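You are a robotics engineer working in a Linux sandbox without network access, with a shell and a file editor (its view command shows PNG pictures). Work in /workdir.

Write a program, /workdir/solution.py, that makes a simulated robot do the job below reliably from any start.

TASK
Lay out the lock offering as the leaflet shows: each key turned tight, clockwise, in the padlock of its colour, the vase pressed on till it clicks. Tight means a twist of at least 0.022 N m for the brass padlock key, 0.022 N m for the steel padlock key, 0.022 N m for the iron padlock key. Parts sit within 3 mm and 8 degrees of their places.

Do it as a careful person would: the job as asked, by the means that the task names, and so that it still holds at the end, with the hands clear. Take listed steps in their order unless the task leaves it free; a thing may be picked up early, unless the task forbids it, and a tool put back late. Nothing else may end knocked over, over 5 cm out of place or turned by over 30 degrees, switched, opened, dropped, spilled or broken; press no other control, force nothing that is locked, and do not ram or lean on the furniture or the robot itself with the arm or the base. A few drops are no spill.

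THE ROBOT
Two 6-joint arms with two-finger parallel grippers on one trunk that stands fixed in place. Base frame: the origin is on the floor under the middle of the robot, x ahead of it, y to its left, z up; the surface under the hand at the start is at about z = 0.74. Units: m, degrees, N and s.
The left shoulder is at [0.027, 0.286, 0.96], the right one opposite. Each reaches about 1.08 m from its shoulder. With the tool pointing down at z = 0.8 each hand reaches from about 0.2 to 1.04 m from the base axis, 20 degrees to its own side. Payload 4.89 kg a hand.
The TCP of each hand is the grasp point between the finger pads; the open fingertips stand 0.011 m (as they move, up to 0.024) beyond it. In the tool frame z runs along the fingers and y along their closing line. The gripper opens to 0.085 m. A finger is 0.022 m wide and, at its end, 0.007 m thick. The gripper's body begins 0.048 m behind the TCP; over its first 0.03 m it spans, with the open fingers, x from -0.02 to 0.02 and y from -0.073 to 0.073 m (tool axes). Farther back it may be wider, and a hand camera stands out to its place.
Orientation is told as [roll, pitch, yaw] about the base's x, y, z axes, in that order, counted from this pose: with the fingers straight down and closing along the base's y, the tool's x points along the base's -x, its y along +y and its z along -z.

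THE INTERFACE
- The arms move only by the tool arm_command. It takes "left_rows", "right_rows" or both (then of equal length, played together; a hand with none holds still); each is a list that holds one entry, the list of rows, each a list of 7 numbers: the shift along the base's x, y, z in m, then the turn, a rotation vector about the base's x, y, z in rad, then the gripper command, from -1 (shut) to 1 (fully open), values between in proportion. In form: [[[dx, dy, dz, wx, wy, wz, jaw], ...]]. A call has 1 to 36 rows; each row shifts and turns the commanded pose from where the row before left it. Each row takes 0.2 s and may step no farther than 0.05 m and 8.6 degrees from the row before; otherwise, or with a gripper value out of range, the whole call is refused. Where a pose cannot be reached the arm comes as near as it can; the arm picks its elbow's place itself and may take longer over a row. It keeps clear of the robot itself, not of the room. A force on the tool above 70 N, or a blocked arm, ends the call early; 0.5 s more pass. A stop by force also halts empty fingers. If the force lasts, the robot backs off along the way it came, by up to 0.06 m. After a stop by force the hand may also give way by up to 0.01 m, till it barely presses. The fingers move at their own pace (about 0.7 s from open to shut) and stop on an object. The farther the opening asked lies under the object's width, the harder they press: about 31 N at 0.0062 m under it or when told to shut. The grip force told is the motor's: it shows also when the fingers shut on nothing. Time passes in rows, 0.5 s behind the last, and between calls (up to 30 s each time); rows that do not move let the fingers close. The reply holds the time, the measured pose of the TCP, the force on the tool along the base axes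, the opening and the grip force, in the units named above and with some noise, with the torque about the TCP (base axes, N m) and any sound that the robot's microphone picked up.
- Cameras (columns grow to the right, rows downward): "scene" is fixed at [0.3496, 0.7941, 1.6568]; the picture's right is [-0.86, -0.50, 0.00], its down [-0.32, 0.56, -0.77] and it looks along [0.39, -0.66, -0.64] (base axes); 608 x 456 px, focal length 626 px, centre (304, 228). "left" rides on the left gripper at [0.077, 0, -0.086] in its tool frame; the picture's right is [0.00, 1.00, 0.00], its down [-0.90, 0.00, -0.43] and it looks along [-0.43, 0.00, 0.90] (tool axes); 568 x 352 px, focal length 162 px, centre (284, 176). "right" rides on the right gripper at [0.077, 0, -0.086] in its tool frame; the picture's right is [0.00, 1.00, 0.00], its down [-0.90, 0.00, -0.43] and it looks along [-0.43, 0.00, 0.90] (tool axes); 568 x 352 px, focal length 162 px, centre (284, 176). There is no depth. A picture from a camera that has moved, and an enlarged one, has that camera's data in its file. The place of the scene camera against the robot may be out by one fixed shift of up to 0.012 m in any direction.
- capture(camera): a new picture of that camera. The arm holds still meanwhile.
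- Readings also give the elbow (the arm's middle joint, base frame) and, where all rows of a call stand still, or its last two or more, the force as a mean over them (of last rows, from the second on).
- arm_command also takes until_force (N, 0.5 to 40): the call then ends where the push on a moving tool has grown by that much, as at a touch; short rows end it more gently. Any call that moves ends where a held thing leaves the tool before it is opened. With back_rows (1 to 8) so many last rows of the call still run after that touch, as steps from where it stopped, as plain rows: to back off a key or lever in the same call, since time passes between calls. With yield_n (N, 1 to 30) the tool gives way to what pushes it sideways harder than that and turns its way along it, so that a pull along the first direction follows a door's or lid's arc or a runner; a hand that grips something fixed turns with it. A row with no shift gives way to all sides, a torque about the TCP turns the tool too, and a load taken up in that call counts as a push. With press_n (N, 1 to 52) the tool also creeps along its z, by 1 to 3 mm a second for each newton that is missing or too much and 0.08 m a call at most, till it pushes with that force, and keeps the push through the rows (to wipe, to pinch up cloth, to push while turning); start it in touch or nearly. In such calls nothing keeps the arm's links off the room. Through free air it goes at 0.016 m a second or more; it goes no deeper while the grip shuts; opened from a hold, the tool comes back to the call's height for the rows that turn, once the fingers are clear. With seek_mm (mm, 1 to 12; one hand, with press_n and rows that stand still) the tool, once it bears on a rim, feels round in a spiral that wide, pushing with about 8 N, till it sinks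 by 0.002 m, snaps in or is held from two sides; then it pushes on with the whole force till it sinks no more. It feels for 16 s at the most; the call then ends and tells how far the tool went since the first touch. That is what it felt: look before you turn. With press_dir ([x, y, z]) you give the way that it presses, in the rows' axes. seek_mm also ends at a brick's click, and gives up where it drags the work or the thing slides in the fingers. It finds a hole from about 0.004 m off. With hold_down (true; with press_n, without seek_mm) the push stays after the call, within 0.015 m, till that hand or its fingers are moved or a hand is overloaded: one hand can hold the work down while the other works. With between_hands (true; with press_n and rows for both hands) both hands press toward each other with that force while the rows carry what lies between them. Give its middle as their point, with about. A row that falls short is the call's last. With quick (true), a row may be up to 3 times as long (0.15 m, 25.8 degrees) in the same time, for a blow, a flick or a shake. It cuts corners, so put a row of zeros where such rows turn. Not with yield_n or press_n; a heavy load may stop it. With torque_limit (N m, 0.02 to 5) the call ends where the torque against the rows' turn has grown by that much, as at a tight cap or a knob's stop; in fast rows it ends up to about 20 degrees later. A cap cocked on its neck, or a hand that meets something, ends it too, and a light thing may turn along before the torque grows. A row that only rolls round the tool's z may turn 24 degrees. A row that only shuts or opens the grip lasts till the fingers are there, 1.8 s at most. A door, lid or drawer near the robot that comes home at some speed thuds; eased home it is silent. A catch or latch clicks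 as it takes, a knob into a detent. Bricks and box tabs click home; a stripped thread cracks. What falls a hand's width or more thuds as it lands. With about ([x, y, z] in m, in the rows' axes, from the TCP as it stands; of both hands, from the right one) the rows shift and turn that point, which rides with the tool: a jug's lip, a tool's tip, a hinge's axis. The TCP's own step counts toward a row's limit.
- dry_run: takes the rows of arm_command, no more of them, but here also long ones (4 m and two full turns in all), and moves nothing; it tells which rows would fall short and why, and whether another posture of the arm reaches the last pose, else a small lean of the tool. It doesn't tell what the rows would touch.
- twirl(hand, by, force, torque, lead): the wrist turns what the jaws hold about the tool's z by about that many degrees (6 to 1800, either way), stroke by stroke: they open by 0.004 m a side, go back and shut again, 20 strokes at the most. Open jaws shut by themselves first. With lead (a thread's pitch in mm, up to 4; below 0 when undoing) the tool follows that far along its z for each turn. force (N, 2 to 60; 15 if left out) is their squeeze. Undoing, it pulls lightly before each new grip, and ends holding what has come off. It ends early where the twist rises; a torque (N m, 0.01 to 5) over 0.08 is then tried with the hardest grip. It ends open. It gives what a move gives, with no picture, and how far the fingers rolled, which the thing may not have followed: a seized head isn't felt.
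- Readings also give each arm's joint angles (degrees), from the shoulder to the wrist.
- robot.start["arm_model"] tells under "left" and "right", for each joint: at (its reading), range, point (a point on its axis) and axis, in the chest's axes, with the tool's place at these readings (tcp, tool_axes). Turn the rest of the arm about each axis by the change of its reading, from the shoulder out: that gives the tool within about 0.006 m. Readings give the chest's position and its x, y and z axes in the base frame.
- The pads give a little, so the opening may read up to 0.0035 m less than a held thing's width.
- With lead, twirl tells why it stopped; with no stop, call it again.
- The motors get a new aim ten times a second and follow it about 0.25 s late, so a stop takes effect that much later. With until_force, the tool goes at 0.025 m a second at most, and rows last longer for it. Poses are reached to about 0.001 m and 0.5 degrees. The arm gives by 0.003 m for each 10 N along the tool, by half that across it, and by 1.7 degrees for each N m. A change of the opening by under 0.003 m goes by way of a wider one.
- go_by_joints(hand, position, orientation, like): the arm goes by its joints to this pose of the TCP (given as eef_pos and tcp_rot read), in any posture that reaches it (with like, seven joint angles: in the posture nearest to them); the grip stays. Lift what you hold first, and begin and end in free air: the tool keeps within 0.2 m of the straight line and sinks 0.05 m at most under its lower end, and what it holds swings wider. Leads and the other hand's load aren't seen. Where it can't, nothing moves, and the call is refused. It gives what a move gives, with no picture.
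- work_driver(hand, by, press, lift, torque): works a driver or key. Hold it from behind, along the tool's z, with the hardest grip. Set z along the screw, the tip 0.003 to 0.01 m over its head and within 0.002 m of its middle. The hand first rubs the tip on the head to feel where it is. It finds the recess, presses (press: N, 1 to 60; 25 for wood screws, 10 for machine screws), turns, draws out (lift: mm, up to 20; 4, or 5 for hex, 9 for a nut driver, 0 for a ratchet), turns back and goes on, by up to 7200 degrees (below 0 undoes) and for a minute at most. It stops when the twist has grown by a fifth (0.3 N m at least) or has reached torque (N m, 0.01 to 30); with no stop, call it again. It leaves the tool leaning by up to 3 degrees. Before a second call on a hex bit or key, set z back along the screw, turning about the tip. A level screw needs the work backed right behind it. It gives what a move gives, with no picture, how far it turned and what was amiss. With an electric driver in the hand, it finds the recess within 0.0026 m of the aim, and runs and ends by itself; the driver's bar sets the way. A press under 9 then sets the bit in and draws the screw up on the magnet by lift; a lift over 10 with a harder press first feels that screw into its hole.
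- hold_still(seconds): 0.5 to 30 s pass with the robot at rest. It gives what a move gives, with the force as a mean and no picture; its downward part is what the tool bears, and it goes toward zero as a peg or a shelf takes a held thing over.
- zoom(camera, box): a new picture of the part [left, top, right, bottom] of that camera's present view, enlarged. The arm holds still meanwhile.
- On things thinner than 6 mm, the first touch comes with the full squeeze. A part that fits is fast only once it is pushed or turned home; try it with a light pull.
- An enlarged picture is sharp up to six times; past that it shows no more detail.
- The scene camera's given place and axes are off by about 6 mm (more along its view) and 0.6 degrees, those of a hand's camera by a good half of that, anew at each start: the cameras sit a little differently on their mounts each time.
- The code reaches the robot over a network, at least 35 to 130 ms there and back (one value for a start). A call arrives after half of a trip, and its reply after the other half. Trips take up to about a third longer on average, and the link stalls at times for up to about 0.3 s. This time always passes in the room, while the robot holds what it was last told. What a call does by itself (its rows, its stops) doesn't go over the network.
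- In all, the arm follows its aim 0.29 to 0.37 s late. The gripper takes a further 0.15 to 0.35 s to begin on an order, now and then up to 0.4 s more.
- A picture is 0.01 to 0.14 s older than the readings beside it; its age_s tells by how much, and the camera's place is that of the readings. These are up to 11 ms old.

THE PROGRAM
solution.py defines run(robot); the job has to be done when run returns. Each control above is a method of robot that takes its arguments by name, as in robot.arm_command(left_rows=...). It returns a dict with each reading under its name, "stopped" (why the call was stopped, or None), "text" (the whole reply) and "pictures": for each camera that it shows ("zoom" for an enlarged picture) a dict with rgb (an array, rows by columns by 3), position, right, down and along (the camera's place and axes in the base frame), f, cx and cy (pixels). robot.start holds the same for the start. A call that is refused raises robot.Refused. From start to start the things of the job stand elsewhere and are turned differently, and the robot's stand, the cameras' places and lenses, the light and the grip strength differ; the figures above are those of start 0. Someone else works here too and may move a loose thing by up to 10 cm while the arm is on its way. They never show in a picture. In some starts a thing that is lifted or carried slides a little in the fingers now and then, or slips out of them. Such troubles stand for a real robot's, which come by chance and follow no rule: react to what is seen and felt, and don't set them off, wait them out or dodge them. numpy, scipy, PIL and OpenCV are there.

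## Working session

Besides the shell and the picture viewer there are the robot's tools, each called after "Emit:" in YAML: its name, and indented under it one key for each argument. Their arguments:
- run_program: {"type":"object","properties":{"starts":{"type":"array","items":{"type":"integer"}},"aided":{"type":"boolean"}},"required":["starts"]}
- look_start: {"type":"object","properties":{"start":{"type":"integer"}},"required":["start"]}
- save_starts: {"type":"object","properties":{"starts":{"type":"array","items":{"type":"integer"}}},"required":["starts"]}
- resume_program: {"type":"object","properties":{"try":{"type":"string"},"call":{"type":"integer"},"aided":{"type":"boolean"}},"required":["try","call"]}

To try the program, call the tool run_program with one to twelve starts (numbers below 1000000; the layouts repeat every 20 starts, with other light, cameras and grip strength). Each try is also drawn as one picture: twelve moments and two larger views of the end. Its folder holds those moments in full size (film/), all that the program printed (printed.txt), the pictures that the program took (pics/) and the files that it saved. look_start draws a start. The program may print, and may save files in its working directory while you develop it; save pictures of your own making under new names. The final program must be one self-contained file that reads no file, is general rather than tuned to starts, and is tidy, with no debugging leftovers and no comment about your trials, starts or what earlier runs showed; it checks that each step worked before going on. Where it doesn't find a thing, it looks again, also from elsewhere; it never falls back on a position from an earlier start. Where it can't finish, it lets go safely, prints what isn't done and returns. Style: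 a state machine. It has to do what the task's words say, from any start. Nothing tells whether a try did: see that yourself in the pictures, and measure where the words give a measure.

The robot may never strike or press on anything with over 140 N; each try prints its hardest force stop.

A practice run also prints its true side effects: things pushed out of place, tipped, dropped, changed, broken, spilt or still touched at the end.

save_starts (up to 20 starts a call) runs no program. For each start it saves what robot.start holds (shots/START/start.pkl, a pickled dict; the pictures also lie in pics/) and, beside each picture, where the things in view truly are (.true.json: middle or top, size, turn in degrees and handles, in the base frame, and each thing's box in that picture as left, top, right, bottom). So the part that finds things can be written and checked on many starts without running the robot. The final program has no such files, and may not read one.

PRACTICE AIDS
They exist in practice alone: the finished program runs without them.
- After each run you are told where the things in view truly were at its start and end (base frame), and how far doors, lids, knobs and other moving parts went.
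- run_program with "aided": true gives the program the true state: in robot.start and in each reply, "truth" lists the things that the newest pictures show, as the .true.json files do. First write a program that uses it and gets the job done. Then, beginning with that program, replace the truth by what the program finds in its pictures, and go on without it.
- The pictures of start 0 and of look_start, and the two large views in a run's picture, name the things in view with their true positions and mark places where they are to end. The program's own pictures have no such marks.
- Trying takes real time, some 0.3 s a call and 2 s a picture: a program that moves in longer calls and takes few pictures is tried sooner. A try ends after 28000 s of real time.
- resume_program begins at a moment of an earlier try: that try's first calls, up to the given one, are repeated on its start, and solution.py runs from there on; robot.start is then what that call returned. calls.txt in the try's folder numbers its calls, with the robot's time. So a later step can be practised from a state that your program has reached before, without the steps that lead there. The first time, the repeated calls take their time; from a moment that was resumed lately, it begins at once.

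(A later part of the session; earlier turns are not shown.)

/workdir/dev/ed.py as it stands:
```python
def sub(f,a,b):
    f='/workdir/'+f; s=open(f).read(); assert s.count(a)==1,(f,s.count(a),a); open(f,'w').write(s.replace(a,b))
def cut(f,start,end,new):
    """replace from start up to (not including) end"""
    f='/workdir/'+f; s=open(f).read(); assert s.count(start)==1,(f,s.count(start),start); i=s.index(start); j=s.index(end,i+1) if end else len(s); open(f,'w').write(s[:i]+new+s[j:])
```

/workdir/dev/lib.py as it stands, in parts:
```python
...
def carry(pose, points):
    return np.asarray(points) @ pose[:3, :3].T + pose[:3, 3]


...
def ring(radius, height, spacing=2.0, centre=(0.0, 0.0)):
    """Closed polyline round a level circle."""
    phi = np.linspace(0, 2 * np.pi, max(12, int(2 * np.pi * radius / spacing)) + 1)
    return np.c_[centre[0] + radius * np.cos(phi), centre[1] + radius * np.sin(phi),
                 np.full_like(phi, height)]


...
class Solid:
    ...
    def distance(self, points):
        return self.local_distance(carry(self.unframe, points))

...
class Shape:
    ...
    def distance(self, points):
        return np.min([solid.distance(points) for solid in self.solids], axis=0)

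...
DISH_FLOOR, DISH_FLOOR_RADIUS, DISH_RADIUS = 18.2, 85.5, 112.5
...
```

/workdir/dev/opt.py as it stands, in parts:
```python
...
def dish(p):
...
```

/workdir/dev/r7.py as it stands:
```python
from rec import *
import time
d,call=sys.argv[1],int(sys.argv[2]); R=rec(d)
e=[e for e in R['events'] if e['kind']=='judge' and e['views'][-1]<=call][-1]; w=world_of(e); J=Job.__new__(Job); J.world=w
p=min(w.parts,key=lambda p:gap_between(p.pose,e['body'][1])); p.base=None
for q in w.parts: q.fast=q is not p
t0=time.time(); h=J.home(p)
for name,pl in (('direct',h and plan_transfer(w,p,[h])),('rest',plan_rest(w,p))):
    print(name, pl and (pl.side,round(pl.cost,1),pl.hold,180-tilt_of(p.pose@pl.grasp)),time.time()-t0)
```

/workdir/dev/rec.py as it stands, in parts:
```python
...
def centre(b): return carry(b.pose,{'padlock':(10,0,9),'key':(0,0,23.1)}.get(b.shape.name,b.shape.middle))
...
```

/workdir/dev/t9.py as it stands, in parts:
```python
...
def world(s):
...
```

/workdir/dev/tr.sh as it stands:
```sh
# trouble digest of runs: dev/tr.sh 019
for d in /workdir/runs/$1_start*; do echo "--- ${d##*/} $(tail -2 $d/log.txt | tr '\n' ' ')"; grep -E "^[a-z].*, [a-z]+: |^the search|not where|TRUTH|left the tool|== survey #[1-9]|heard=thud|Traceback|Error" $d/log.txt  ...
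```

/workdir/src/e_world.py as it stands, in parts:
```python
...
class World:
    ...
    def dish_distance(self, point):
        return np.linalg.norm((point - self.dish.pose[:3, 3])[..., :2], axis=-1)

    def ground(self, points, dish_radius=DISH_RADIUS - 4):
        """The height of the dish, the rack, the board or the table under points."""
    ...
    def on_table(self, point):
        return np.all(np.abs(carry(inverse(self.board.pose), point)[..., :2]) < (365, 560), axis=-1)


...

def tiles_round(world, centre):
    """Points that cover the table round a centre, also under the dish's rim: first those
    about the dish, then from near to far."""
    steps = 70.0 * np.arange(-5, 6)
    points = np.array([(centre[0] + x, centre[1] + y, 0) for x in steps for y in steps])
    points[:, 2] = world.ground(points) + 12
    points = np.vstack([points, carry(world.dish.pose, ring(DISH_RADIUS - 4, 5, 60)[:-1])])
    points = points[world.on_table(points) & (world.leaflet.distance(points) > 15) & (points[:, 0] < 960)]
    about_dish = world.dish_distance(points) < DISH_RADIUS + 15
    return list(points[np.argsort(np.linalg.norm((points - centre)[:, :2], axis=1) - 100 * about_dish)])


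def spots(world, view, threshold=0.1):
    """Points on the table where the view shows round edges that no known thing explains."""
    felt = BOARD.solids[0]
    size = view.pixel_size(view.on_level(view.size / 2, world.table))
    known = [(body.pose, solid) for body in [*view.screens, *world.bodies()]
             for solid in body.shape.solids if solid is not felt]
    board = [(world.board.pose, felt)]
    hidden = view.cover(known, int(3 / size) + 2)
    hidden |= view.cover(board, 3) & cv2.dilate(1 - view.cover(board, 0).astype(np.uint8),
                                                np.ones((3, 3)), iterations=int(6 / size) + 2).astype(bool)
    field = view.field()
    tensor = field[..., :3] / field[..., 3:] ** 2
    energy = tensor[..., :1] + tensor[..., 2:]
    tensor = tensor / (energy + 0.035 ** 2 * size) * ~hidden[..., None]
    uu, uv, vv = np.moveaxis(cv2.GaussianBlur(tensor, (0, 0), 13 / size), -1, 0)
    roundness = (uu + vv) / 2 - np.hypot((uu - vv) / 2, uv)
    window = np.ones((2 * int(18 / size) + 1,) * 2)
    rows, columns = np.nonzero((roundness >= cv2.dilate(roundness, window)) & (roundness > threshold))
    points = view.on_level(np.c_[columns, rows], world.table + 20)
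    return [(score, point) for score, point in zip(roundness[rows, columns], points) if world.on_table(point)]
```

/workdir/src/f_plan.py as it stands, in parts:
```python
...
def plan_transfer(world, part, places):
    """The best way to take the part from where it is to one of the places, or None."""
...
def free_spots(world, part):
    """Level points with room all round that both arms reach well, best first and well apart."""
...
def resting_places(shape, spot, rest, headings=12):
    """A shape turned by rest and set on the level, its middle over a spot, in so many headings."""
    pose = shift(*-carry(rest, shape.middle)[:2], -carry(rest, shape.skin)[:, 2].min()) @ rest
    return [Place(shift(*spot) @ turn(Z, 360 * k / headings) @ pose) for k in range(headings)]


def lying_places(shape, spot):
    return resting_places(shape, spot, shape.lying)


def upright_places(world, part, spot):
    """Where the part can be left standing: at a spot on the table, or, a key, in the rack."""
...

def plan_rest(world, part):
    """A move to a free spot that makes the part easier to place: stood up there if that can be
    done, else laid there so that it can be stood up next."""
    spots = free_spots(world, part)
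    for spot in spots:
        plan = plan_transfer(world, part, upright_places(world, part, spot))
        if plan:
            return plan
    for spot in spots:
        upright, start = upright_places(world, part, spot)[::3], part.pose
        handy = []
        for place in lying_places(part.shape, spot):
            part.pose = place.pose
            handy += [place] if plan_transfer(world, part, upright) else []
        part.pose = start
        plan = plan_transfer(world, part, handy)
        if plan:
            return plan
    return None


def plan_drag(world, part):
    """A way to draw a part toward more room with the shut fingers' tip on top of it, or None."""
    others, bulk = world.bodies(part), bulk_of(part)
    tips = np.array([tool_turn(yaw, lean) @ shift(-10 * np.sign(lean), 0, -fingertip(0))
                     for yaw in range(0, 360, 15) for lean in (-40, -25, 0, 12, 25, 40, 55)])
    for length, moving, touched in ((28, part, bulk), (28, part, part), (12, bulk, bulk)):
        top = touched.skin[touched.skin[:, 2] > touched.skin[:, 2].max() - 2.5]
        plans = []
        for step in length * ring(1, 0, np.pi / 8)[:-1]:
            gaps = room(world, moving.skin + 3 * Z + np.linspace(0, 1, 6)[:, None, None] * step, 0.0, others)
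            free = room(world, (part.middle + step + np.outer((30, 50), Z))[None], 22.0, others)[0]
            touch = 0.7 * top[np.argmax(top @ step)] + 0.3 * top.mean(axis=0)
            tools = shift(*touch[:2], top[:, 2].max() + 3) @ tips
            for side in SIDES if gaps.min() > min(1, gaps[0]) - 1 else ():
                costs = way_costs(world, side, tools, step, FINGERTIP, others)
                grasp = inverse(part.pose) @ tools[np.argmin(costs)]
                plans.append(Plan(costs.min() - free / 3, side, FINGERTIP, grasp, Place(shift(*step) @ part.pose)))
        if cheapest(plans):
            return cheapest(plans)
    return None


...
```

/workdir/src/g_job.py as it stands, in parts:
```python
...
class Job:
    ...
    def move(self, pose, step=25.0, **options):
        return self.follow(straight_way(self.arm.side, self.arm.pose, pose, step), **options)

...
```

Emit:
run_program:
  starts: [142,143,146,147,150,151,152,154,155,157,159,140]
  aided: true

```text
start 142: the program ran to its end; ended at 1137 s after 622 calls; force stops 0; side effects: none; picture: runs/027_start142/film.png
truly, at the start (base frame, m): copper lock dish middle [0.64, 0.026, 0.769], turned -91.0 degrees; brass padlock middle [0.58, 0.201, 0.758], turned -6.0 degrees; steel padlock middle [0.724, 0.293, 0.759], turned -139.0 degrees; iron padlock middle [0.441, 0.136, 0.749], turned -56.0 degrees; kumkum cup middle [0.606, -0.146, 0.763], turned -18.0 degrees; turmeric cup middle [0.376, -0.16, 0.754], turned -155.0 degrees; rice cup middle [0.524, -0.316, 0.754], turned -95.0 degrees; pink rose middle [0.458, 0.061, 0.766], turned 17.0 degrees; brass padlock key middle [0.728, -0.171, 0.775], turned -91.0 degrees; steel padlock key middle [0.727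, -0.216, 0.775], turned -91.0 degrees; iron padlock key middle [0.729, -0.126, 0.775], turned -91.0 degrees; brass bud vase middle [0.406, -0.003, 0.761], turned -90.0 degrees; blue felt board middle [0.64, 0.026, 0.754], turned -91.0 degrees; lock offering leaflet middle [0.903, -0.027, 0.873], turned -92.0 degrees
truly, at the end (base frame, m): copper lock dish middle [0.64, 0.026, 0.769], turned -91.0 degrees; brass padlock middle [0.697, 0.025, 0.776], turned -2.0 degrees; steel padlock middle [0.613, 0.075, 0.776], turned 119.0 degrees; iron padlock middle [0.611, -0.023, 0.776], turned -121.0 degrees; kumkum cup middle [0.672, 0.079, 0.781], turned -18.0 degrees; turmeric cup middle [0.67, -0.03, 0.781], turned -155.0 degrees; rice cup middle [0.577, 0.028, 0.781], turned -95.0 degrees; pink rose middle [0.641, 0.025, 0.817], turned 20.0 degrees; brass padlock key middle [0.687, 0.025, 0.795], turned -1.0 degrees; steel padlock key middle [0.618, 0.066, 0.795], turned 118.0 degrees; iron padlock key middle [0.616, -0.014, 0.795], turned 59.0 degrees; brass bud vase middle [0.64, 0.026, 0.792], turned -90.0 degrees
The lock offering is laid out. calls 621 t 1137 cpu 81

start 143: the program ran to its end; ended at 1074 s after 598 calls; force stops 0; side effects: none; picture: runs/027_start143/film.png
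truly, at the start (base frame, m): copper lock dish middle [0.685, 0.115, 0.769], turned -90.0 degrees; brass padlock middle [0.8, 0.286, 0.758], turned 110.0 degrees; steel padlock middle [0.531, 0.342, 0.751], turned 179.0 degrees; iron padlock middle [0.709, 0.407, 0.749], turned -8.0 degrees; kumkum cup middle [0.456, 0.069, 0.754], turned -177.0 degrees; turmeric cup middle [0.703, -0.257, 0.754], turned 93.0 degrees; rice cup middle [0.423, -0.038, 0.754], turned 147.0 degrees; pink rose middle [0.626, -0.185, 0.766], turned -60.0 degrees; brass padlock key middle [0.777, -0.08, 0.775], turned -90.0 degrees; steel padlock key middle [0.777, -0.125, 0.775], turned -90.0 degrees; iron padlock key middle [0.777, -0.035, 0.775], turned -90.0 degrees; brass bud vase middle [0.76, -0.212, 0.761], turned 65.0 degrees; blue felt board middle [0.685, 0.115, 0.754], turned -90.0 degrees
truly, at the end (base frame, m): copper lock dish middle [0.684, 0.115, 0.769], turned -90.0 degrees; brass padlock middle [0.74, 0.115, 0.776], turned 0.0 degrees; steel padlock middle [0.655, 0.164, 0.776], turned 120.0 degrees; iron padlock middle [0.655, 0.065, 0.776], turned -119.0 degrees; kumkum cup middle [0.715, 0.169, 0.781], turned -177.0 degrees; turmeric cup middle [0.714, 0.06, 0.781], turned 93.0 degrees; rice cup middle [0.621, 0.114, 0.781], turned 161.0 degrees; pink rose middle [0.684, 0.115, 0.817], turned -61.0 degrees; brass padlock key middle [0.73, 0.115, 0.795], turned -180.0 degrees; steel padlock key middle [0.66, 0.155, 0.795], turned 119.0 degrees; iron padlock key middle [0.66, 0.074, 0.795], turned 62.0 degrees; brass bud vase middle [0.684, 0.115, 0.792], turned 65.0 degrees
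The lock offering is laid out. calls 597 t 1074 cpu 57

start 146: the program ran to its end; ended at 2392 s after 1095 calls; force stops 0; side effects: none; picture: runs/027_start146/film.png
truly, at the start (base frame, m): copper lock dish middle [0.835, -0.035, 0.769], turned -90.0 degrees; brass padlock middle [0.733, 0.172, 0.758], turned 99.0 degrees; steel padlock middle [0.813, 0.146, 0.758], turned 110.0 degrees; iron padlock middle [0.788, 0.247, 0.754], turned 7.0 degrees; kumkum cup middle [0.762, -0.295, 0.763], turned -157.0 degrees; turmeric cup middle [0.656, -0.23, 0.754], turned -153.0 degrees; rice cup middle [0.744, -0.357, 0.754], turned -141.0 degrees; pink rose middle [1.011, -0.307, 0.766], turned -23.0 degrees; brass padlock key middle [0.927, -0.23, 0.775], turned -90.0 degrees; steel padlock key middle [0.927, -0.275, 0.775], turned -90.0 degrees; iron padlock key middle [0.927, -0.185, 0.775], turned -90.0 degrees; brass bud vase middle [0.891, -0.256, 0.769], turned 101.0 degrees; blue felt board middle [0.835, -0.035, 0.754], turned -90.0 degrees
truly, at the end (base frame, m): copper lock dish middle [0.834, -0.035, 0.769], turned -90.0 degrees; brass padlock middle [0.891, -0.034, 0.776], turned 0.0 degrees; steel padlock middle [0.805, 0.014, 0.776], turned 120.0 degrees; iron padlock middle [0.806, -0.084, 0.776], turned -118.0 degrees; kumkum cup middle [0.865, 0.02, 0.781], turned 126.0 degrees; turmeric cup middle [0.866, -0.089, 0.781], turned -153.0 degrees; rice cup middle [0.771, -0.035, 0.781], turned -140.0 degrees; pink rose middle [0.983, -0.224, 0.766], turned 107.0 degrees; brass padlock key middle [0.881, -0.034, 0.795], turned -179.0 degrees; steel padlock key middle [0.81, 0.006, 0.795], turned 120.0 degrees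; iron padlock key middle [0.81, -0.076, 0.795], turned 62.0 degrees; brass bud vase middle [0.834, -0.035, 0.792], turned 100.0 degrees
Not done: rose calls 1094 t 2391 cpu 458

start 147: the program ran to its end; ended at 1184 s after 677 calls; force stops 0; side effects: none; picture: runs/027_start147/film.png
truly, at the start (base frame, m): copper lock dish middle [0.78, 0.126, 0.769], turned -92.0 degrees; brass padlock middle [0.878, 0.313, 0.758], turned -7.0 degrees; steel padlock middle [0.778, 0.309, 0.758], turned 116.0 degrees; iron padlock middle [0.648, 0.319, 0.756], turned -30.0 degrees; kumkum cup middle [0.744, -0.247, 0.754], turned -75.0 degrees; turmeric cup middle [0.81, -0.06, 0.763], turned 15.0 degrees; rice cup middle [0.597, 0.141, 0.754], turned -45.0 degrees; pink rose middle [0.699, -0.136, 0.775], turned 164.0 degrees; brass padlock key middle [0.866, -0.072, 0.775], turned -92.0 degrees; steel padlock key middle [0.865, -0.117, 0.775], turned -92.0 degrees; iron padlock key middle [0.867, -0.027, 0.775], turned -92.0 degrees; brass bud vase middle [0.817, -0.212, 0.761], turned 47.0 degrees; blue felt board middle [0.78, 0.126, 0.754], turned -92.0 degrees
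truly, at the end (base frame, m): copper lock dish middle [0.778, 0.126, 0.769], turned -93.0 degrees; brass padlock middle [0.835, 0.123, 0.776], turned -2.0 degrees; steel padlock middle [0.752, 0.177, 0.776], turned 118.0 degrees; iron padlock middle [0.748, 0.078, 0.776], turned -123.0 degrees; kumkum cup middle [0.813, 0.179, 0.781], turned -62.0 degrees; turmeric cup middle [0.807, 0.069, 0.781], turned 28.0 degrees; rice cup middle [0.716, 0.128, 0.781], turned -45.0 degrees; pink rose middle [0.778, 0.126, 0.817], turned 134.0 degrees; brass padlock key middle [0.825, 0.123, 0.795], turned 180.0 degrees; steel padlock key middle [0.757, 0.168, 0.795], turned 119.0 degrees; iron padlock key middle [0.753, 0.087, 0.795], turned 58.0 degrees; brass bud vase middle [0.778, 0.126, 0.792], turned 164.0 degrees
The lock offering is laid out. calls 676 t 1184 cpu 78

start 150: the program ran to its end; ended at 1053 s after 565 calls; force stops 0; side effects: none; picture: runs/027_start150/film.png
truly, at the start (base frame, m): copper lock dish middle [0.685, 0.065, 0.769], turned -90.0 degrees; brass padlock middle [0.533, 0.314, 0.751], turned -178.0 degrees; steel padlock middle [0.671, 0.319, 0.758], turned 81.0 degrees; iron padlock middle [0.487, 0.108, 0.749], turned -139.0 degrees; kumkum cup middle [0.717, -0.28, 0.754], turned -108.0 degrees; turmeric cup middle [0.617, -0.234, 0.754], turned -1.0 degrees; rice cup middle [0.929, -0.232, 0.754], turned -72.0 degrees; pink rose middle [0.828, -0.196, 0.766], turned -159.0 degrees; brass padlock key middle [0.777, -0.13, 0.775], turned -90.0 degrees; steel padlock key middle [0.777, -0.175, 0.775], turned -90.0 degrees; iron padlock key middle [0.777, -0.085, 0.775], turned -90.0 degrees; brass bud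 vase middle [0.543, -0.139, 0.761], turned 0.0 degrees; blue felt board middle [0.685, 0.065, 0.754], turned -90.0 degrees
truly, at the end (base frame, m): copper lock dish middle [0.685, 0.065, 0.769], turned -90.0 degrees; brass padlock middle [0.742, 0.066, 0.776], turned 0.0 degrees; steel padlock middle [0.657, 0.114, 0.776], turned 121.0 degrees; iron padlock middle [0.657, 0.016, 0.776], turned -119.0 degrees; kumkum cup middle [0.717, 0.12, 0.781], turned -109.0 degrees; turmeric cup middle [0.717, 0.011, 0.781], turned 34.0 degrees; rice cup middle [0.623, 0.065, 0.781], turned -72.0 degrees; pink rose middle [0.685, 0.065, 0.817], turned -159.0 degrees; brass padlock key middle [0.732, 0.066, 0.795], turned -1.0 degrees; steel padlock key middle [0.662, 0.106, 0.795], turned 121.0 degrees; iron padlock key middle [0.661, 0.024, 0.795], turned 61.0 degrees; brass bud vase middle [0.685, 0.065, 0.792], turned -1.0 degrees
The lock offering is laid out. calls 564 t 1053 cpu 57

start 151: the program ran to its end; ended at 1073 s after 575 calls; force stops 0; side effects: none; picture: runs/027_start151/film.png
truly, at the start (base frame, m): copper lock dish middle [0.691, 0.118, 0.769], turned -90.0 degrees; brass padlock middle [0.775, 0.36, 0.758], turned -66.0 degrees; steel padlock middle [0.616, 0.388, 0.759], turned -59.0 degrees; iron padlock middle [0.455, 0.07, 0.749], turned 118.0 degrees; kumkum cup middle [0.675, -0.258, 0.754], turned -175.0 degrees; turmeric cup middle [0.614, -0.084, 0.763], turned 22.0 degrees; rice cup middle [0.756, -0.213, 0.754], turned -120.0 degrees; pink rose middle [0.716, -0.057, 0.775], turned 100.0 degrees; brass padlock key middle [0.784, -0.077, 0.775], turned -90.0 degrees; steel padlock key middle [0.784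, -0.122, 0.775], turned -90.0 degrees; iron padlock key middle [0.783, -0.032, 0.775], turned -90.0 degrees; brass bud vase middle [0.545, -0.096, 0.761], turned -167.0 degrees; blue felt board middle [0.691, 0.118, 0.754], turned -90.0 degrees
truly, at the end (base frame, m): copper lock dish middle [0.691, 0.118, 0.769], turned -90.0 degrees; brass padlock middle [0.748, 0.118, 0.776], turned -1.0 degrees; steel padlock middle [0.662, 0.168, 0.776], turned 120.0 degrees; iron padlock middle [0.662, 0.069, 0.776], turned -120.0 degrees; kumkum cup middle [0.722, 0.173, 0.781], turned -160.0 degrees; turmeric cup middle [0.723, 0.064, 0.781], turned 23.0 degrees; rice cup middle [0.628, 0.118, 0.781], turned -120.0 degrees; pink rose middle [0.69, 0.117, 0.817], turned 95.0 degrees; brass padlock key middle [0.738, 0.119, 0.795], turned 1.0 degrees; steel padlock key middle [0.667, 0.159, 0.795], turned 119.0 degrees; iron padlock key middle [0.667, 0.078, 0.795], turned 60.0 degrees; brass bud vase middle [0.691, 0.118, 0.792], turned -167.0 degrees
The lock offering is laid out. calls 574 t 1073 cpu 56

start 152: the program ran to its end; ended at 1200 s after 662 calls; force stops 0; side effects: none; picture: runs/027_start152/film.png
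truly, at the start (base frame, m): copper lock dish middle [0.685, 0.065, 0.769], turned -90.0 degrees; brass padlock middle [0.49, 0.239, 0.749], turned 22.0 degrees; steel padlock middle [0.786, 0.314, 0.758], turned -109.0 degrees; iron padlock middle [0.703, 0.298, 0.758], turned 17.0 degrees; kumkum cup middle [0.844, -0.197, 0.754], turned -116.0 degrees; turmeric cup middle [0.671, -0.248, 0.754], turned 93.0 degrees; rice cup middle [0.731, -0.261, 0.754], turned -10.0 degrees; pink rose middle [0.574, -0.228, 0.766], turned 32.0 degrees; brass padlock key middle [0.777, -0.13, 0.775], turned -90.0 degrees; steel padlock key middle [0.777, -0.175, 0.775], turned -90.0 degrees; iron padlock key middle [0.777, -0.085, 0.775], turned -90.0 degrees; brass bud vase middle [0.501, -0.049, 0.761], turned 141.0 degrees; blue felt board middle [0.685, 0.065, 0.754], turned -90.0 degrees
truly, at the end (base frame, m): copper lock dish middle [0.685, 0.065, 0.769], turned -90.0 degrees; brass padlock middle [0.741, 0.065, 0.776], turned -1.0 degrees; steel padlock middle [0.656, 0.114, 0.776], turned 120.0 degrees; iron padlock middle [0.656, 0.016, 0.776], turned -119.0 degrees; kumkum cup middle [0.716, 0.12, 0.781], turned 101.0 degrees; turmeric cup middle [0.716, 0.011, 0.781], turned 92.0 degrees; rice cup middle [0.622, 0.065, 0.781], turned -10.0 degrees; pink rose middle [0.684, 0.064, 0.817], turned 25.0 degrees; brass padlock key middle [0.732, 0.065, 0.795], turned 0.0 degrees; steel padlock key middle [0.661, 0.106, 0.795], turned 121.0 degrees; iron padlock key middle [0.661, 0.025, 0.795], turned 63.0 degrees; brass bud vase middle [0.685, 0.065, 0.792], turned 142.0 degrees
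The lock offering is laid out. calls 661 t 1200 cpu 67

start 154: the program ran to its end; ended at 1186 s after 636 calls; force stops 0; side effects: none; picture: runs/027_start154/film.png
truly, at the start (base frame, m): copper lock dish middle [0.735, 0.065, 0.769], turned -90.0 degrees; brass padlock middle [0.768, 0.248, 0.758], turned -99.0 degrees; steel padlock middle [0.693, 0.382, 0.749], turned 2.0 degrees; iron padlock middle [0.675, 0.27, 0.758], turned -91.0 degrees; kumkum cup middle [0.794, -0.248, 0.754], turned -77.0 degrees; turmeric cup middle [0.562, -0.266, 0.754], turned -71.0 degrees; rice cup middle [0.574, -0.114, 0.754], turned -92.0 degrees; pink rose middle [0.565, -0.197, 0.766], turned -169.0 degrees; brass padlock key middle [0.827, -0.13, 0.775], turned -90.0 degrees; steel padlock key middle [0.827, -0.175, 0.775], turned -90.0 degrees; iron padlock key middle [0.827, -0.085, 0.775], turned -90.0 degrees; brass bud vase middle [0.729, -0.249, 0.761], turned 166.0 degrees; blue felt board middle [0.735, 0.065, 0.754], turned -90.0 degrees
truly, at the end (base frame, m): copper lock dish middle [0.735, 0.066, 0.769], turned -90.0 degrees; brass padlock middle [0.791, 0.065, 0.776], turned -1.0 degrees; steel padlock middle [0.708, 0.115, 0.776], turned 120.0 degrees; iron padlock middle [0.706, 0.017, 0.776], turned -119.0 degrees; kumkum cup middle [0.767, 0.121, 0.781], turned -83.0 degrees; turmeric cup middle [0.767, 0.011, 0.781], turned -77.0 degrees; rice cup middle [0.672, 0.066, 0.781], turned -111.0 degrees; pink rose middle [0.735, 0.066, 0.817], turned 179.0 degrees; brass padlock key middle [0.781, 0.065, 0.795], turned -179.0 degrees; steel padlock key middle [0.712, 0.106, 0.795], turned 120.0 degrees; iron padlock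 key middle [0.711, 0.025, 0.795], turned 64.0 degrees; brass bud vase middle [0.735, 0.066, 0.792], turned 166.0 degrees
The lock offering is laid out. calls 635 t 1186 cpu 58

start 155: the program ran to its end; ended at 1008 s after 526 calls; force stops 0; side effects: none; picture: runs/027_start155/film.png
truly, at the start (base frame, m): copper lock dish middle [0.685, 0.015, 0.769], turned -90.0 degrees; brass padlock middle [0.742, 0.234, 0.758], turned -8.0 degrees; steel padlock middle [0.593, 0.274, 0.758], turned -149.0 degrees; iron padlock middle [0.559, 0.173, 0.758], turned 166.0 degrees; kumkum cup middle [0.579, -0.172, 0.763], turned 129.0 degrees; turmeric cup middle [0.457, -0.227, 0.754], turned 163.0 degrees; rice cup middle [0.855, -0.247, 0.754], turned 9.0 degrees; pink rose middle [0.626, -0.319, 0.766], turned -99.0 degrees; brass padlock key middle [0.777, -0.18, 0.775], turned -90.0 degrees; steel padlock key middle [0.777, -0.225, 0.775], turned -90.0 degrees; iron padlock key middle [0.777, -0.135, 0.775], turned -90.0 degrees; brass bud vase middle [0.699, -0.291, 0.761], turned 24.0 degrees; blue felt board middle [0.685, 0.015, 0.754], turned -90.0 degrees
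truly, at the end (base frame, m): copper lock dish middle [0.685, 0.015, 0.769], turned -90.0 degrees; brass padlock middle [0.741, 0.016, 0.776], turned 1.0 degrees; steel padlock middle [0.656, 0.064, 0.776], turned 120.0 degrees; iron padlock middle [0.656, -0.034, 0.776], turned -119.0 degrees; kumkum cup middle [0.715, 0.07, 0.781], turned 130.0 degrees; turmeric cup middle [0.716, -0.039, 0.781], turned 162.0 degrees; rice cup middle [0.621, 0.015, 0.781], turned 10.0 degrees; pink rose middle [0.685, 0.016, 0.817], turned -89.0 degrees; brass padlock key middle [0.732, 0.015, 0.795], turned 4.0 degrees; steel padlock key middle [0.661, 0.055, 0.795], turned 120.0 degrees; iron padlock key middle [0.661, -0.026, 0.795], turned 63.0 degrees; brass bud vase middle [0.685, 0.015, 0.792], turned 24.0 degrees
The lock offering is laid out. calls 525 t 1007 cpu 54

start 157: the program ran to its end; ended at 1107 s after 596 calls; force stops 0; side effects: none; picture: runs/027_start157/film.png
truly, at the start (base frame, m): copper lock dish middle [0.789, 0.06, 0.769], turned -91.0 degrees; brass padlock middle [0.897, 0.302, 0.758], turned -167.0 degrees; steel padlock middle [0.761, 0.296, 0.758], turned -105.0 degrees; iron padlock middle [0.566, 0.004, 0.749], turned -46.0 degrees; kumkum cup middle [0.568, 0.073, 0.754], turned -83.0 degrees; turmeric cup middle [0.613, -0.069, 0.754], turned -76.0 degrees; rice cup middle [0.664, -0.198, 0.763], turned 51.0 degrees; pink rose middle [0.848, -0.268, 0.766], turned 111.0 degrees; brass padlock key middle [0.879, -0.136, 0.775], turned -91.0 degrees; steel padlock key middle [0.878, -0.181, 0.775], turned -91.0 degrees; iron padlock key middle [0.879, -0.091, 0.775], turned -91.0 degrees; brass bud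 vase middle [0.687, -0.265, 0.761], turned -35.0 degrees; blue felt board middle [0.789, 0.06, 0.754], turned -91.0 degrees
truly, at the end (base frame, m): copper lock dish middle [0.788, 0.061, 0.769], turned -92.0 degrees; brass padlock middle [0.845, 0.06, 0.776], turned -1.0 degrees; steel padlock middle [0.761, 0.111, 0.776], turned 119.0 degrees; iron padlock middle [0.758, 0.012, 0.776], turned -121.0 degrees; kumkum cup middle [0.821, 0.115, 0.781], turned -82.0 degrees; turmeric cup middle [0.818, 0.006, 0.781], turned -77.0 degrees; rice cup middle [0.725, 0.064, 0.781], turned 48.0 degrees; pink rose middle [0.789, 0.061, 0.817], turned 138.0 degrees; brass padlock key middle [0.835, 0.06, 0.795], turned -178.0 degrees; steel padlock key middle [0.766, 0.102, 0.795], turned 120.0 degrees; iron padlock key middle [0.763, 0.021, 0.795], turned 59.0 degrees; brass bud vase middle [0.788, 0.061, 0.792], turned -36.0 degrees
The lock offering is laid out. calls 595 t 1107 cpu 65

start 159: the program ran to its end; ended at 1111 s after 602 calls; force stops 0; side effects: none; picture: runs/027_start159/film.png
truly, at the start (base frame, m): copper lock dish middle [0.735, -0.035, 0.769], turned -90.0 degrees; brass padlock middle [0.527, -0.001, 0.749], turned -4.0 degrees; steel padlock middle [0.692, 0.142, 0.758], turned -141.0 degrees; iron padlock middle [0.517, 0.095, 0.749], turned 44.0 degrees; kumkum cup middle [0.812, -0.353, 0.754], turned -15.0 degrees; turmeric cup middle [0.739, -0.367, 0.754], turned -7.0 degrees; rice cup middle [0.526, -0.092, 0.754], turned -86.0 degrees; pink rose middle [0.582, -0.09, 0.766], turned 105.0 degrees; brass padlock key middle [0.827, -0.23, 0.775], turned -90.0 degrees; steel padlock key middle [0.827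, -0.275, 0.775], turned -90.0 degrees; iron padlock key middle [0.827, -0.185, 0.775], turned -90.0 degrees; brass bud vase middle [0.902, -0.323, 0.761], turned 118.0 degrees; blue felt board middle [0.735, -0.035, 0.754], turned -90.0 degrees
truly, at the end (base frame, m): copper lock dish middle [0.734, -0.035, 0.769], turned -90.0 degrees; brass padlock middle [0.791, -0.036, 0.776], turned 0.0 degrees; steel padlock middle [0.707, 0.013, 0.776], turned 119.0 degrees; iron padlock middle [0.706, -0.084, 0.776], turned -119.0 degrees; kumkum cup middle [0.766, 0.018, 0.781], turned -16.0 degrees; turmeric cup middle [0.765, -0.09, 0.781], turned -9.0 degrees; rice cup middle [0.671, -0.035, 0.781], turned -87.0 degrees; pink rose middle [0.734, -0.035, 0.817], turned 89.0 degrees; brass padlock key middle [0.782, -0.036, 0.795], turned 179.0 degrees; steel padlock key middle [0.711, 0.005, 0.795], turned 119.0 degrees; iron padlock key middle [0.71, -0.076, 0.795], turned 61.0 degrees; brass bud vase middle [0.734, -0.035, 0.792], turned 118.0 degrees
The lock offering is laid out. calls 601 t 1111 cpu 55

start 140: the program ran to its end; ended at 1584 s after 811 calls; force stops 0; side effects: none; picture: runs/027_start140/film.png
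truly, at the start (base frame, m): copper lock dish middle [0.835, -0.035, 0.769], turned -90.0 degrees; brass padlock middle [0.918, 0.134, 0.758], turned 70.0 degrees; steel padlock middle [0.701, 0.124, 0.757], turned -80.0 degrees; iron padlock middle [0.747, 0.222, 0.758], turned -75.0 degrees; kumkum cup middle [0.995, -0.28, 0.754], turned 68.0 degrees; turmeric cup middle [0.604, -0.13, 0.754], turned -28.0 degrees; rice cup middle [0.709, -0.384, 0.754], turned 26.0 degrees; pink rose middle [0.681, 0.011, 0.766], turned 67.0 degrees; brass padlock key middle [0.927, -0.23, 0.775], turned -90.0 degrees; steel padlock key middle [0.927, -0.275, 0.775], turned -90.0 degrees; iron padlock key middle [0.927, -0.185, 0.775], turned -90.0 degrees; brass bud vase middle [0.619, -0.196, 0.761], turned 20.0 degrees; blue felt board middle [0.835, -0.035, 0.754], turned -90.0 degrees
truly, at the end (base frame, m): copper lock dish middle [0.835, -0.035, 0.769], turned -90.0 degrees; brass padlock middle [0.892, -0.034, 0.776], turned 0.0 degrees; steel padlock middle [0.806, 0.014, 0.776], turned 121.0 degrees; iron padlock middle [0.807, -0.084, 0.776], turned -120.0 degrees; kumkum cup middle [0.867, 0.02, 0.781], turned -63.0 degrees; turmeric cup middle [0.867, -0.089, 0.781], turned -28.0 degrees; rice cup middle [0.772, -0.034, 0.781], turned 41.0 degrees; pink rose middle [0.835, -0.035, 0.817], turned 79.0 degrees; brass padlock key middle [0.882, -0.034, 0.795], turned -179.0 degrees; steel padlock key middle [0.811, 0.006, 0.795], turned 123.0 degrees; iron padlock key middle [0.812, -0.076, 0.795], turned 61.0 degrees; brass bud vase middle [0.835, -0.035, 0.792], turned 8.0 degrees
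The lock offering is laid out. calls 810 t 1584 cpu 89
```

```bash
cd /workdir; sh dev/tr.sh 027 12 170; python3 dev/story.py 027_start146 560 | cut -c1-400
```

```text
--- 027_start140 The lock offering is laid out. calls 810 t 1584 cpu 89 
      1    #85 stop=stopped in row 9 (left hand): the held thing left the tool; the commanded p heard=None F=[-0.9, 0.3, -0.5] M=[-0.02, -0.05, 0.01] z=0.8352 w=0.0001
      1 iron padlock, pick: it slipped out of the fingers
      1    #135 stop=stopped in row 8 (left hand): the held thing left the tool; the commanded p heard=None F=[0.4, -0.3, -0.5] M=[0.0, -0.01, -0.02] z=0.8612 w=0.0
      1 brass padlock, bring: it slipped out of the fingers
      1 brass padlock: not where it was
      1 == survey #147 t=313 brass padlock
      1    #661 stop=stopped in row 10 (right hand): the held thing left the tool; the commanded heard=None F=[-0.1, 0.7, 0.3] M=[0.01, 0.02, -0.02] z=0.8489 w=0.0
      1 vase, pick: it slipped out of the fingers
      1    #676 stop=stopped in row 8 (right hand): the held thing left the tool; the commanded  heard=None F=[-0.8, -0.9, 0.1] M=[0.03, -0.07, 0.04] z=0.8691 w=0.0
      1 vase, bring: it slipped out of the fingers
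      1 vase: not where it was
      1 == survey #687 t=1336 vase
--- 027_start142 The lock offering is laid out. calls 621 t 1137 cpu 81 
      1    TRUTH iron padlock [0.441, 0.136, 0.749] y-56.0 t0 -> [0.364, 0.129, 0.749] y-57.0 t0
      1 iron padlock, pick: the fingers closed to 0.0 mm
      1 iron padlock: not where it was
      1 == survey #128 t=261 iron padlock
--- 027_start143 The lock offering is laid out. calls 597 t 1074 cpu 57 
--- 027_start146 Not done: rose calls 1094 t 2391 cpu 458 
      1    TRUTH pink rose [1.011, -0.307, 0.766] y-23.0 t0 -> [0.957, -0.252, 0.833] y61.0 t113
      1    #164 stop=None heard=thud, thud, thud F=[0.8, 0.3, 0.5] M=[-0.01, -0.04, -0.01] z=0.8271 w=0.0312
      1    TRUTH pink rose [0.957, -0.252, 0.833] y61.0 t113 -> [0.985, -0.241, 0.768] y116.0 t173
      1 rose, pick: it is not where it was
      1 rose: not where it was
      1 == survey #567 t=1026 rose
      1 == survey #707 t=1334 
      1 == survey #855 t=1669 
      1    TRUTH pink rose [0.984, -0.241, 0.767] y116.0 t174 -> [0.988, -0.225, 0.768] y121.0 t144
      1    TRUTH pink rose [0.988, -0.225, 0.768] y121.0 t144 -> [0.983, -0.243, 0.766] y104.0 t180
      1    TRUTH pink rose [0.983, -0.243, 0.766] y104.0 t180 -> [0.983, -0.258, 0.768] y106.0 t149
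      1    TRUTH pink rose [0.983, -0.258, 0.768] y106.0 t149 -> [0.983, -0.239, 0.766] y104.0 t180
--- 027_start147 The lock offering is laid out. calls 676 t 1184 cpu 78 
--- 027_start150 The lock offering is laid out. calls 564 t 1053 cpu 57 
--- 027_start151 The lock offering is laid out. calls 574 t 1073 cpu 56 
--- 027_start152 The lock offering is laid out. calls 661 t 1200 cpu 67 
      1    TRUTH brass padlock [0.49, 0.239, 0.749] y22.0 t0 -> [0.495, 0.203, 0.749] y19.0 t0
      1 brass padlock, pick: it slipped out of the fingers
--- 027_start154 The lock offering is laid out. calls 635 t 1186 cpu 58 
      1    #117 stop=stopped in row 9 (left hand): the held thing left the tool; the commanded p heard=None F=[0.4, 0.2, 0.3] M=[0.03, -0.05, 0.04] z=0.8542 w=0.0
      1 steel padlock, bring: it slipped out of the fingers
      1    #479 stop=stopped in row 10 (left hand): the held thing left the tool; the commanded  heard=None F=[0.1, 0.4, -0.2] M=[-0.01, 0.01, 0.03] z=0.845 w=0.0
      1 turmeric cup, pick: it slipped out of the fingers
--- 027_start155 The lock offering is laid out. calls 525 t 1007 cpu 54 
--- 027_start157 The lock offering is laid out. calls 595 t 1107 cpu 65 
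--- 027_start159 The lock offering is laid out. calls 601 t 1111 cpu 55 
SURVEY . . . . . . . . . . . . . . . . . . . . . . . . . . . . . . SURVEY . . . . . . . . . . . . . . . . . . . . . . . . . . . . . . SURVEY r0.53 
#873 rose: [r -4.3 0,0,0.0,0 L25 ->t174.6] DRAG r0.58 V (982.6,-243.2,792.1) y110.4 t179.5 err [-0.1 -0.1 -0.4] [ 104.0 t180] 
#893 rose: [r -4.5 0,0,0.0,0 L12 ->t179.5] DRAG r0.45 r0.47 V (982.6,-239.2,792.1) y92.4 t179.7 err [-0.2 -0.2 -0.4] [ 104.0 t180] 
#914 rose: [r -4.5 0,0,0.0,0 L12 ->t179.7] DRAG r0.45 r0.47 V (982.5,-234.9,792.1) y89.9 t179.5 err [-0.3 0.1 -0.4] [ 107.0 t180] 
#940 rose: [r -4.5 0,0,0.0,0 L12 ->t179.5] DRAG r0.46 r0.48 V (982.6,-228.6,792.1) y88.2 t179.6 err [-0.2 0.4 -0.4] [ 106.0 t180] 
#965 rose: [r -4.4 0,0,0.0,0 L12 ->t179.6] DRAG r0.46 r0.48 V (982.7,-224.8,792.1) y64.3 t179.7 err [-0.1 0.2 -0.4] [ 106.0 t180] 
#992 rose: [r -4.4 0,0,0.0,0 L12 ->t179.7] DRAG r0.56 V (982.5,-220.4,792.1) y85.4 t179.6 err [-0.3 0.6 -0.4] [ 108.0 t180] 
#1007 rose: [r -4.3 0,0,0.0,0 L12 ->t179.6] DRAG r0.56 V (982.8,-216.3,792.1) y84.8 t179.6 err [-0. 0.6 -0.4] [ 109.0 t180] 
#1027 rose: [r -4.3 0,0,0.0,0 L25 ->t179.6] DRAG r0.58 V (983.3,-221.3,792.1) y120.4 t179.6 err [ 0.5 0.7 -0.4] [ 107.0 t180] 
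#1049 rose: [r -4.3 0,0,0.0,0 L25 ->t179.6] DRAG r0.57 V (982.7,-227.7,792.1) y115.5 t179.5 err [-0.1 0.4 -0.4] [ 106.0 t180] 
#1065 rose: [r -4.4 0,0,0.0,0 L12 ->t179.5] DRAG r0.46 V (983.0,-223.4,792.1) y46.5 t179.6 err [ 0.1 0.5 -0.4] [ 107.0 t180] 
Not done: rose
```

```bash
cd /workdir; grep -n -B22 -A8 "TRUTH pink rose \[1.011" runs/027_start146/log.txt | cut -c1-200; grep -A14 "== search #" runs/027_start146/log.txt | grep -E "^    (rose|vase)" | cut -c1-200 | head; ls runs/027_start146/film | head -20
```

```text
62-== prepare #134 t=273 iron padlock
63-   plan left cost 2.3 hold 14.5,4,0.0,40 lean 16 swing 0 to (811.3,-75.4,767.1) yaw -120.0 tilt 0.3 cpu 0.2
64-== pick #134 t=273 iron padlock
65-   track padlock True 0.84 d [-0.1 -0.  -0. ] 0.2 err [-0.8 -0.2  0.3] [iro
66-    (776.7,242.4,818.1) yaw 7.8 tilt 19.8  err [-0.4 -0.3  0. ] [iron padlock yaw 8.0 tilt 20] w 39.7
67-== bring #144 t=295 iron padlock
68-   load 0.87 d [-0.8 -0.8  0.3] rot [-0.2 -0.3 -0.3] err [-0.9 -0.9 -0.3] [iron padlock yaw -120.0 tilt 1]
69-   track dish True 0.74 d [-0.3 -0.2 -0.1] -0.1 err [-0.6  0.1  0.3] [cop
70-    (809.1,-75.4,835.7) yaw -119.6 tilt 0.8  err [-0.9 -0.9 -0.3] [iron padlock yaw -120.0 tilt 1] w 39.7
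71-== put #147 t=300 iron padlock
72-   load 0.82 d [-0.5  0.2  0.5] rot [-0.1 -0.1  0.2] err [-1.2 -0.6 -0.5] [iron padlock yaw -120.0 tilt 1]
73-   track dish True 0.81 d [-0.  -0.3  0. ] 0.1 err [-0.6 -0.1  0.4] [cop
74-   #151 stop=stopped in row 11 (left hand): the force on the tool changed by as much as  heard=None F=[0.4, -0.3, 0.1] M=[0.0, 0.02, -0.01] z=0.8 w=0.0397
75-== verify #153 t=312 iron padlock
76-   track dish True 0.71 d [ 0.2  0.6 -0.2] 0.0 err [-0.3  0.4  0.1] [cop
77-   judge 0.62
78-iron padlock: 0.4 mm off, -0.3 mm up, tilted 0.5, turned -0.3
79-    (811.7,-75.4,766.5) yaw -120.3 tilt 0.5  err [-0.4  0.  -0.5] [iron padlock yaw -120.0 tilt 0] w 85.2
80-== prepare #158 t=324 steel key
81-   plan right cost 0.5 hold 34.0,12,0.0,24.6 lean 16 swing 0 to (811.9,6.1,772.0) yaw 120.2 tilt 0.2 cpu 0.0
82-== pick #158 t=324 steel key
83-   track key True 0.74 d [ 0.6  0.2 -0. ] -0.1 err [ 0.9  0.6 -0.5] [ste
84:   TRUTH pink rose [1.011, -0.307, 0.766] y-23.0 t0 -> [0.957, -0.252, 0.833] y61.0 t113
85-   #164 stop=None heard=thud, thud, thud F=[0.8, 0.3, 0.5] M=[-0.01, -0.04, -0.01] z=0.8271 w=0.0312
86-   TRUTH pink rose [0.957, -0.252, 0.833] y61.0 t113 -> [0.985, -0.241, 0.768] y116.0 t173
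87-    (928.9,-274.7,835.8) yaw 89.7 tilt 1.1  err [ 0.5  0.2 -1.1] [steel padlock key yaw -90.0 tilt 0] w 24.5
88-== bring #170 t=345 steel key
89-   load 0.56 d [ 0.8  0.  -0.5] rot [ 0.6  2.1 -0.1] err [-0.   1.1 -0.2] [steel padlock key yaw -60.0 tilt 1]
90-   track padlock True 0.77 d [0.2 0.3 0. ] 0.2 err [ 0.1  1.1 -0.7] [ste
91-    (811.4,5.6,842.8) yaw 120.0 tilt 1.9  err [-0.   1.1 -0.2] [steel padlock key yaw -60.0 tilt 1] w 24.5
92-== put #173 t=348 steel key
    vase (890.8,-255.6,749.0) yaw -60.1 tilt 0.0  err [-0.2  0.4  0.5] [brass bud vase yaw 101.0 tilt 0] [[147.0, 119.0, 45.0], [233.0, 198.0, 84.0]]
    rose (1011.2,-306.7,740.0) yaw 0.0 tilt 0.0  err [0.2 0.3 0.5] [pink rose yaw -23.0 tilt 0] []
    vase (833.9,-34.2,771.1) yaw 0.1 tilt 0.7  err [ 0.   0.6 -0.4] [brass bud vase yaw 100.0 tilt 0] [[147.0, 119.0, 45.0], [233.0, 198.0, 84.0], [144.0, 118.0, 48.0], [203.0, 171.0, 71.0]]
    rose (986.4,-240.6,793.1) yaw -79.8 tilt 174.6  err [-0.1 -0.1 -0.3] [pink rose yaw 116.0 tilt 175] []
00_0s.png
01_57s.png
02_129s.png
03_219s.png
04_340s.png
05_530s.png
06_865s.png
07_1067s.png
08_1316s.png
09_1629s.png
10_2049s.png
11_2392s.png
```

View /workdir/runs/027_start146/film.png

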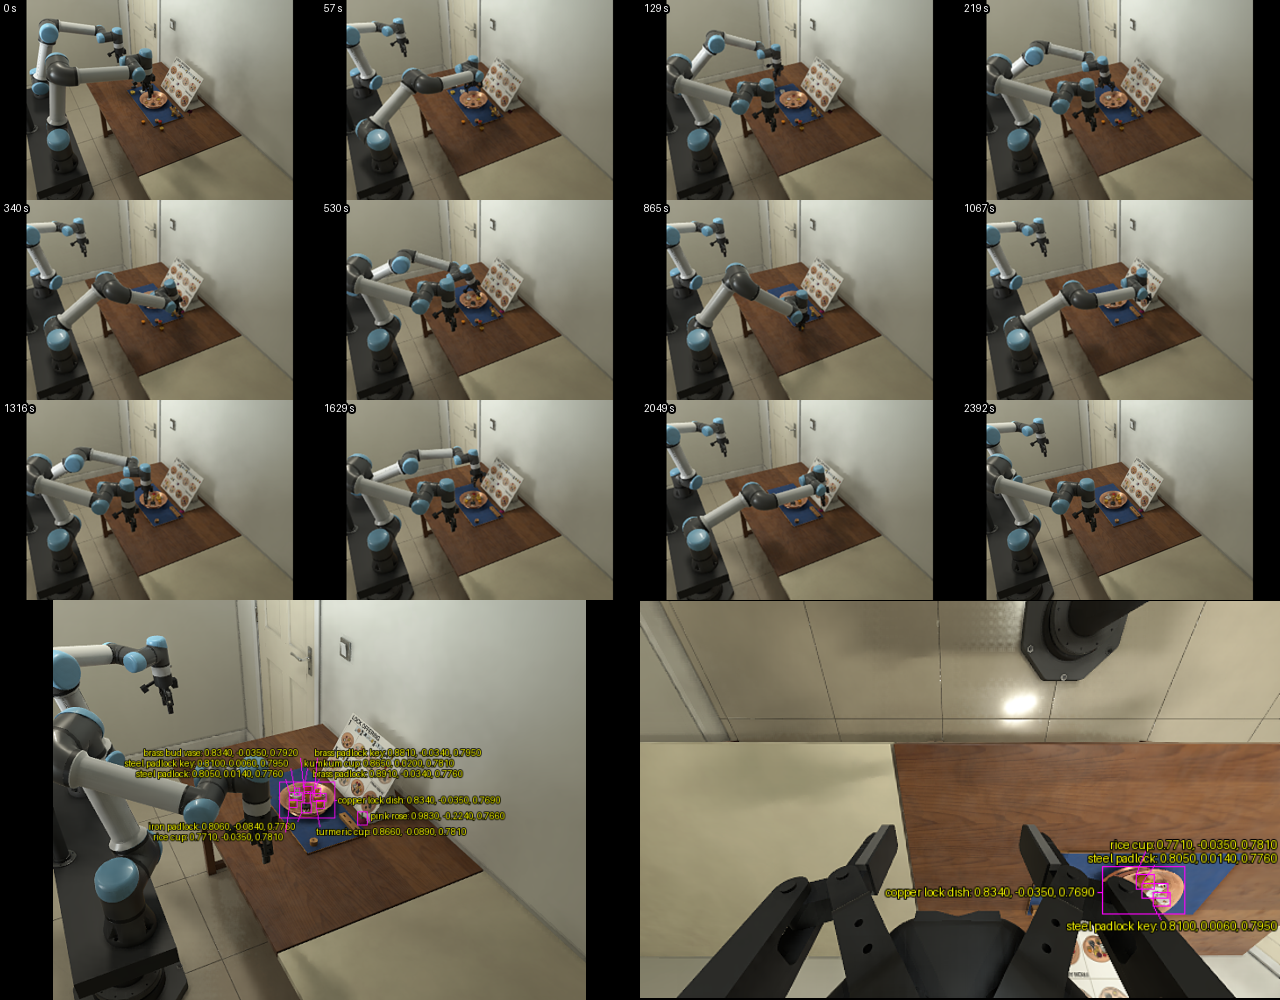

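```bash
cd /workdir/dev; cat > e2.py <<'EOF'
from ed import *
cut('src/f_plan.py','def plan_rest(world, part):','def plan_drag(','''def handy_places(world, part, spot):
    """The ways to lay the part at a spot from which it can be stood up in one move."""
    upright, start, handy = upright_places(world, part, spot)[::3], part.pose, []
    for place in lying_places(world, part, spot):
        part.pose = place.pose
        handy += [place] if plan_transfer(world, part, upright) else []
    part.pose = start
    return handy


def unturned_places(world, part, spot):
    """The ways to leave the part at a spot the same side up as now, unless it is there already."""
    there = np.linalg.norm((part.middle - spot)[:2]) < 40
    return [] if there else resting_places(part.shape, spot, part.pose)


def plan_rest(world, part):
    """A move to a free spot that makes the part easier to place: stood up there if that can be
    done, else laid there so that it can be stood up next, else just brought there."""
    kinds = (upright_places, handy_places, unturned_places)
    plans = (plan_transfer(world, part, places(world, part, spot))
             for places, spot in itertools.product(kinds, free_spots(world, part)))
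    return next(filter(None, plans), None)


''')
sub('src/f_plan.py','''def lying_places(shape, spot):
    return resting_places(shape, spot, shape.lying)
''','''def lying_places(world, part, spot):
    return resting_places(part.shape, spot, part.shape.lying)
''')
sub('src/g_job.py','lying_places(part.shape, spot)','lying_places(world, part, spot)')
cut('src/e_world.py','def tiles_round(','def spots(','''def tiles_round(world, centre):
    """Points that cover the table round a centre, also under the dish's rim and at the leaflet's
    foot: first those about the dish, then from near to far."""
    steps = 70.0 * np.arange(-5, 6)
    points = np.array([(centre[0] + x, centre[1] + y, 0) for x in steps for y in steps])
    points[:, 2] = world.ground(points) + 12
    points = np.vstack([points, carry(world.dish.pose, ring(DISH_RADIUS - 4, 5, 60)[:-1]),
                        carry(world.leaflet.pose, [(-30, y, 12) for y in steps[2:-2]])])
    points = points[world.on_table(points) & (world.leaflet.distance(points) > 15) & (points[:, 0] < 1060)]
    about_dish = world.dish_distance(points) < DISH_RADIUS + 15
    return list(points[np.argsort(np.linalg.norm((points - centre)[:, :2], axis=1) - 100 * about_dish)])


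''')
EOF
python3 e2.py; cd ..; sh dev/build.sh; cd dev; OMP_NUM_THREADS=1 python3 r7.py 027_start146 893; OMP_NUM_THREADS=1 python3 r7.py 027_start146 1065; cat t10.py
```

```text
direct None 29.754342794418335
rest ('right', np.float64(3.3), Hold(height=38, depth=4, width=35.6, opening=47, cost=1.5, aside=0.0, pitch=0.0, spins=(0,), slant=0.0, flat=False), np.float64(15.429455455514471)) 29.75454545021057
direct None 28.788602352142334
rest ('right', np.float64(3.3), Hold(height=38, depth=4, width=35.6, opening=47, cost=1.5, aside=0.0, pitch=0.0, spins=(0,), slant=0.0, flat=False), np.float64(15.43073582898299)) 28.78870725631714
# offline: can a part be brought home from random fallen poses?  t10.py shape tilt count [dish]
from t9 import *
import time
def case(a):
    name,tilt,k,where=a; rng=np.random.default_rng(k); w=world((2,5,7,1)[k%4]); J=Job.__new__(Job); J.world=w
    for sh,cs in STEPS:
        if sh.name==name: break
        for c in cs: p=w.find(sh,c); h=J.home(p); p.pose=h.pose; p.base=h.base; p.fast=True
    p=w.find(sh,cs[k%len(cs)])
    while 1:
        xy=w.dish.pose[:2,3]+(rng.uniform(-85,85,2) if where=='dish' else rng.uniform((-250,-330),(170,330)))
        if (where=='dish')!=(w.dish_distance(np.r_[xy,0])<100): continue
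        p.pose=shift(*xy,800)@turn(Z,rng.uniform(0,360))@resting_places(sh,(0,0,0),turn(X,tilt),1)[0].pose; p.pose=shift(z=-w.gap_under(p))@p.pose
        if room(w,p.skin[None],0.,[b for b in w.bodies(p)])[0]>-.3 and abs(p.skin[:,2].min()-w.ground(p.middle))<1: break
    o=f'{name} {tilt} {np.round(p.middle-w.dish.pose[:3,3])} R{w.dish_distance(p.middle):.0f}:'; t0=time.time()
    for i in range(4):
        h=J.home(p); d=plan_transfer(w,p,[h]); tip=tilt_of(p.pose)>45 and sh is not ROSE
        pl=(plan_rest(w,p) if tip or not d or d.hold.cost>4 else None) or d or plan_drag(w,p)
        if not pl: o+=' NONE'; break
        if pl.hold is FINGERTIP: o+=f' drag{(pl.place.pose-p.pose)[:2,3].round()}'; p.pose=pl.place.pose; continue
        r=plan_release(w,p,pl,pl.grasp,[pl.place])
        o+=f" {pl.side[0]}{pl.cost:.1f}{'' if pl is d else '*'}({pl.hold.height:g},{pl.hold.depth:g},{pl.hold.aside:g},{pl.hold.width:g}){180-tilt_of(p.pose@pl.grasp):.0f}/{180-tilt_of(pl.place.pose@r.grasp):.0f}>{tilt_of(pl.place.pose):.0f}"
        p.pose=pl.place.pose
        if pl is d: break
    return o+f' {time.time()-t0:.0f}s'
if __name__=='__main__':
    n=sys.argv
    for o in Pool(2).imap(case,[(n[1],int(n[2]),k,n[4] if len(n)>4 else '') for k in range(int(n[3]))]): print(o,flush=True)
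```

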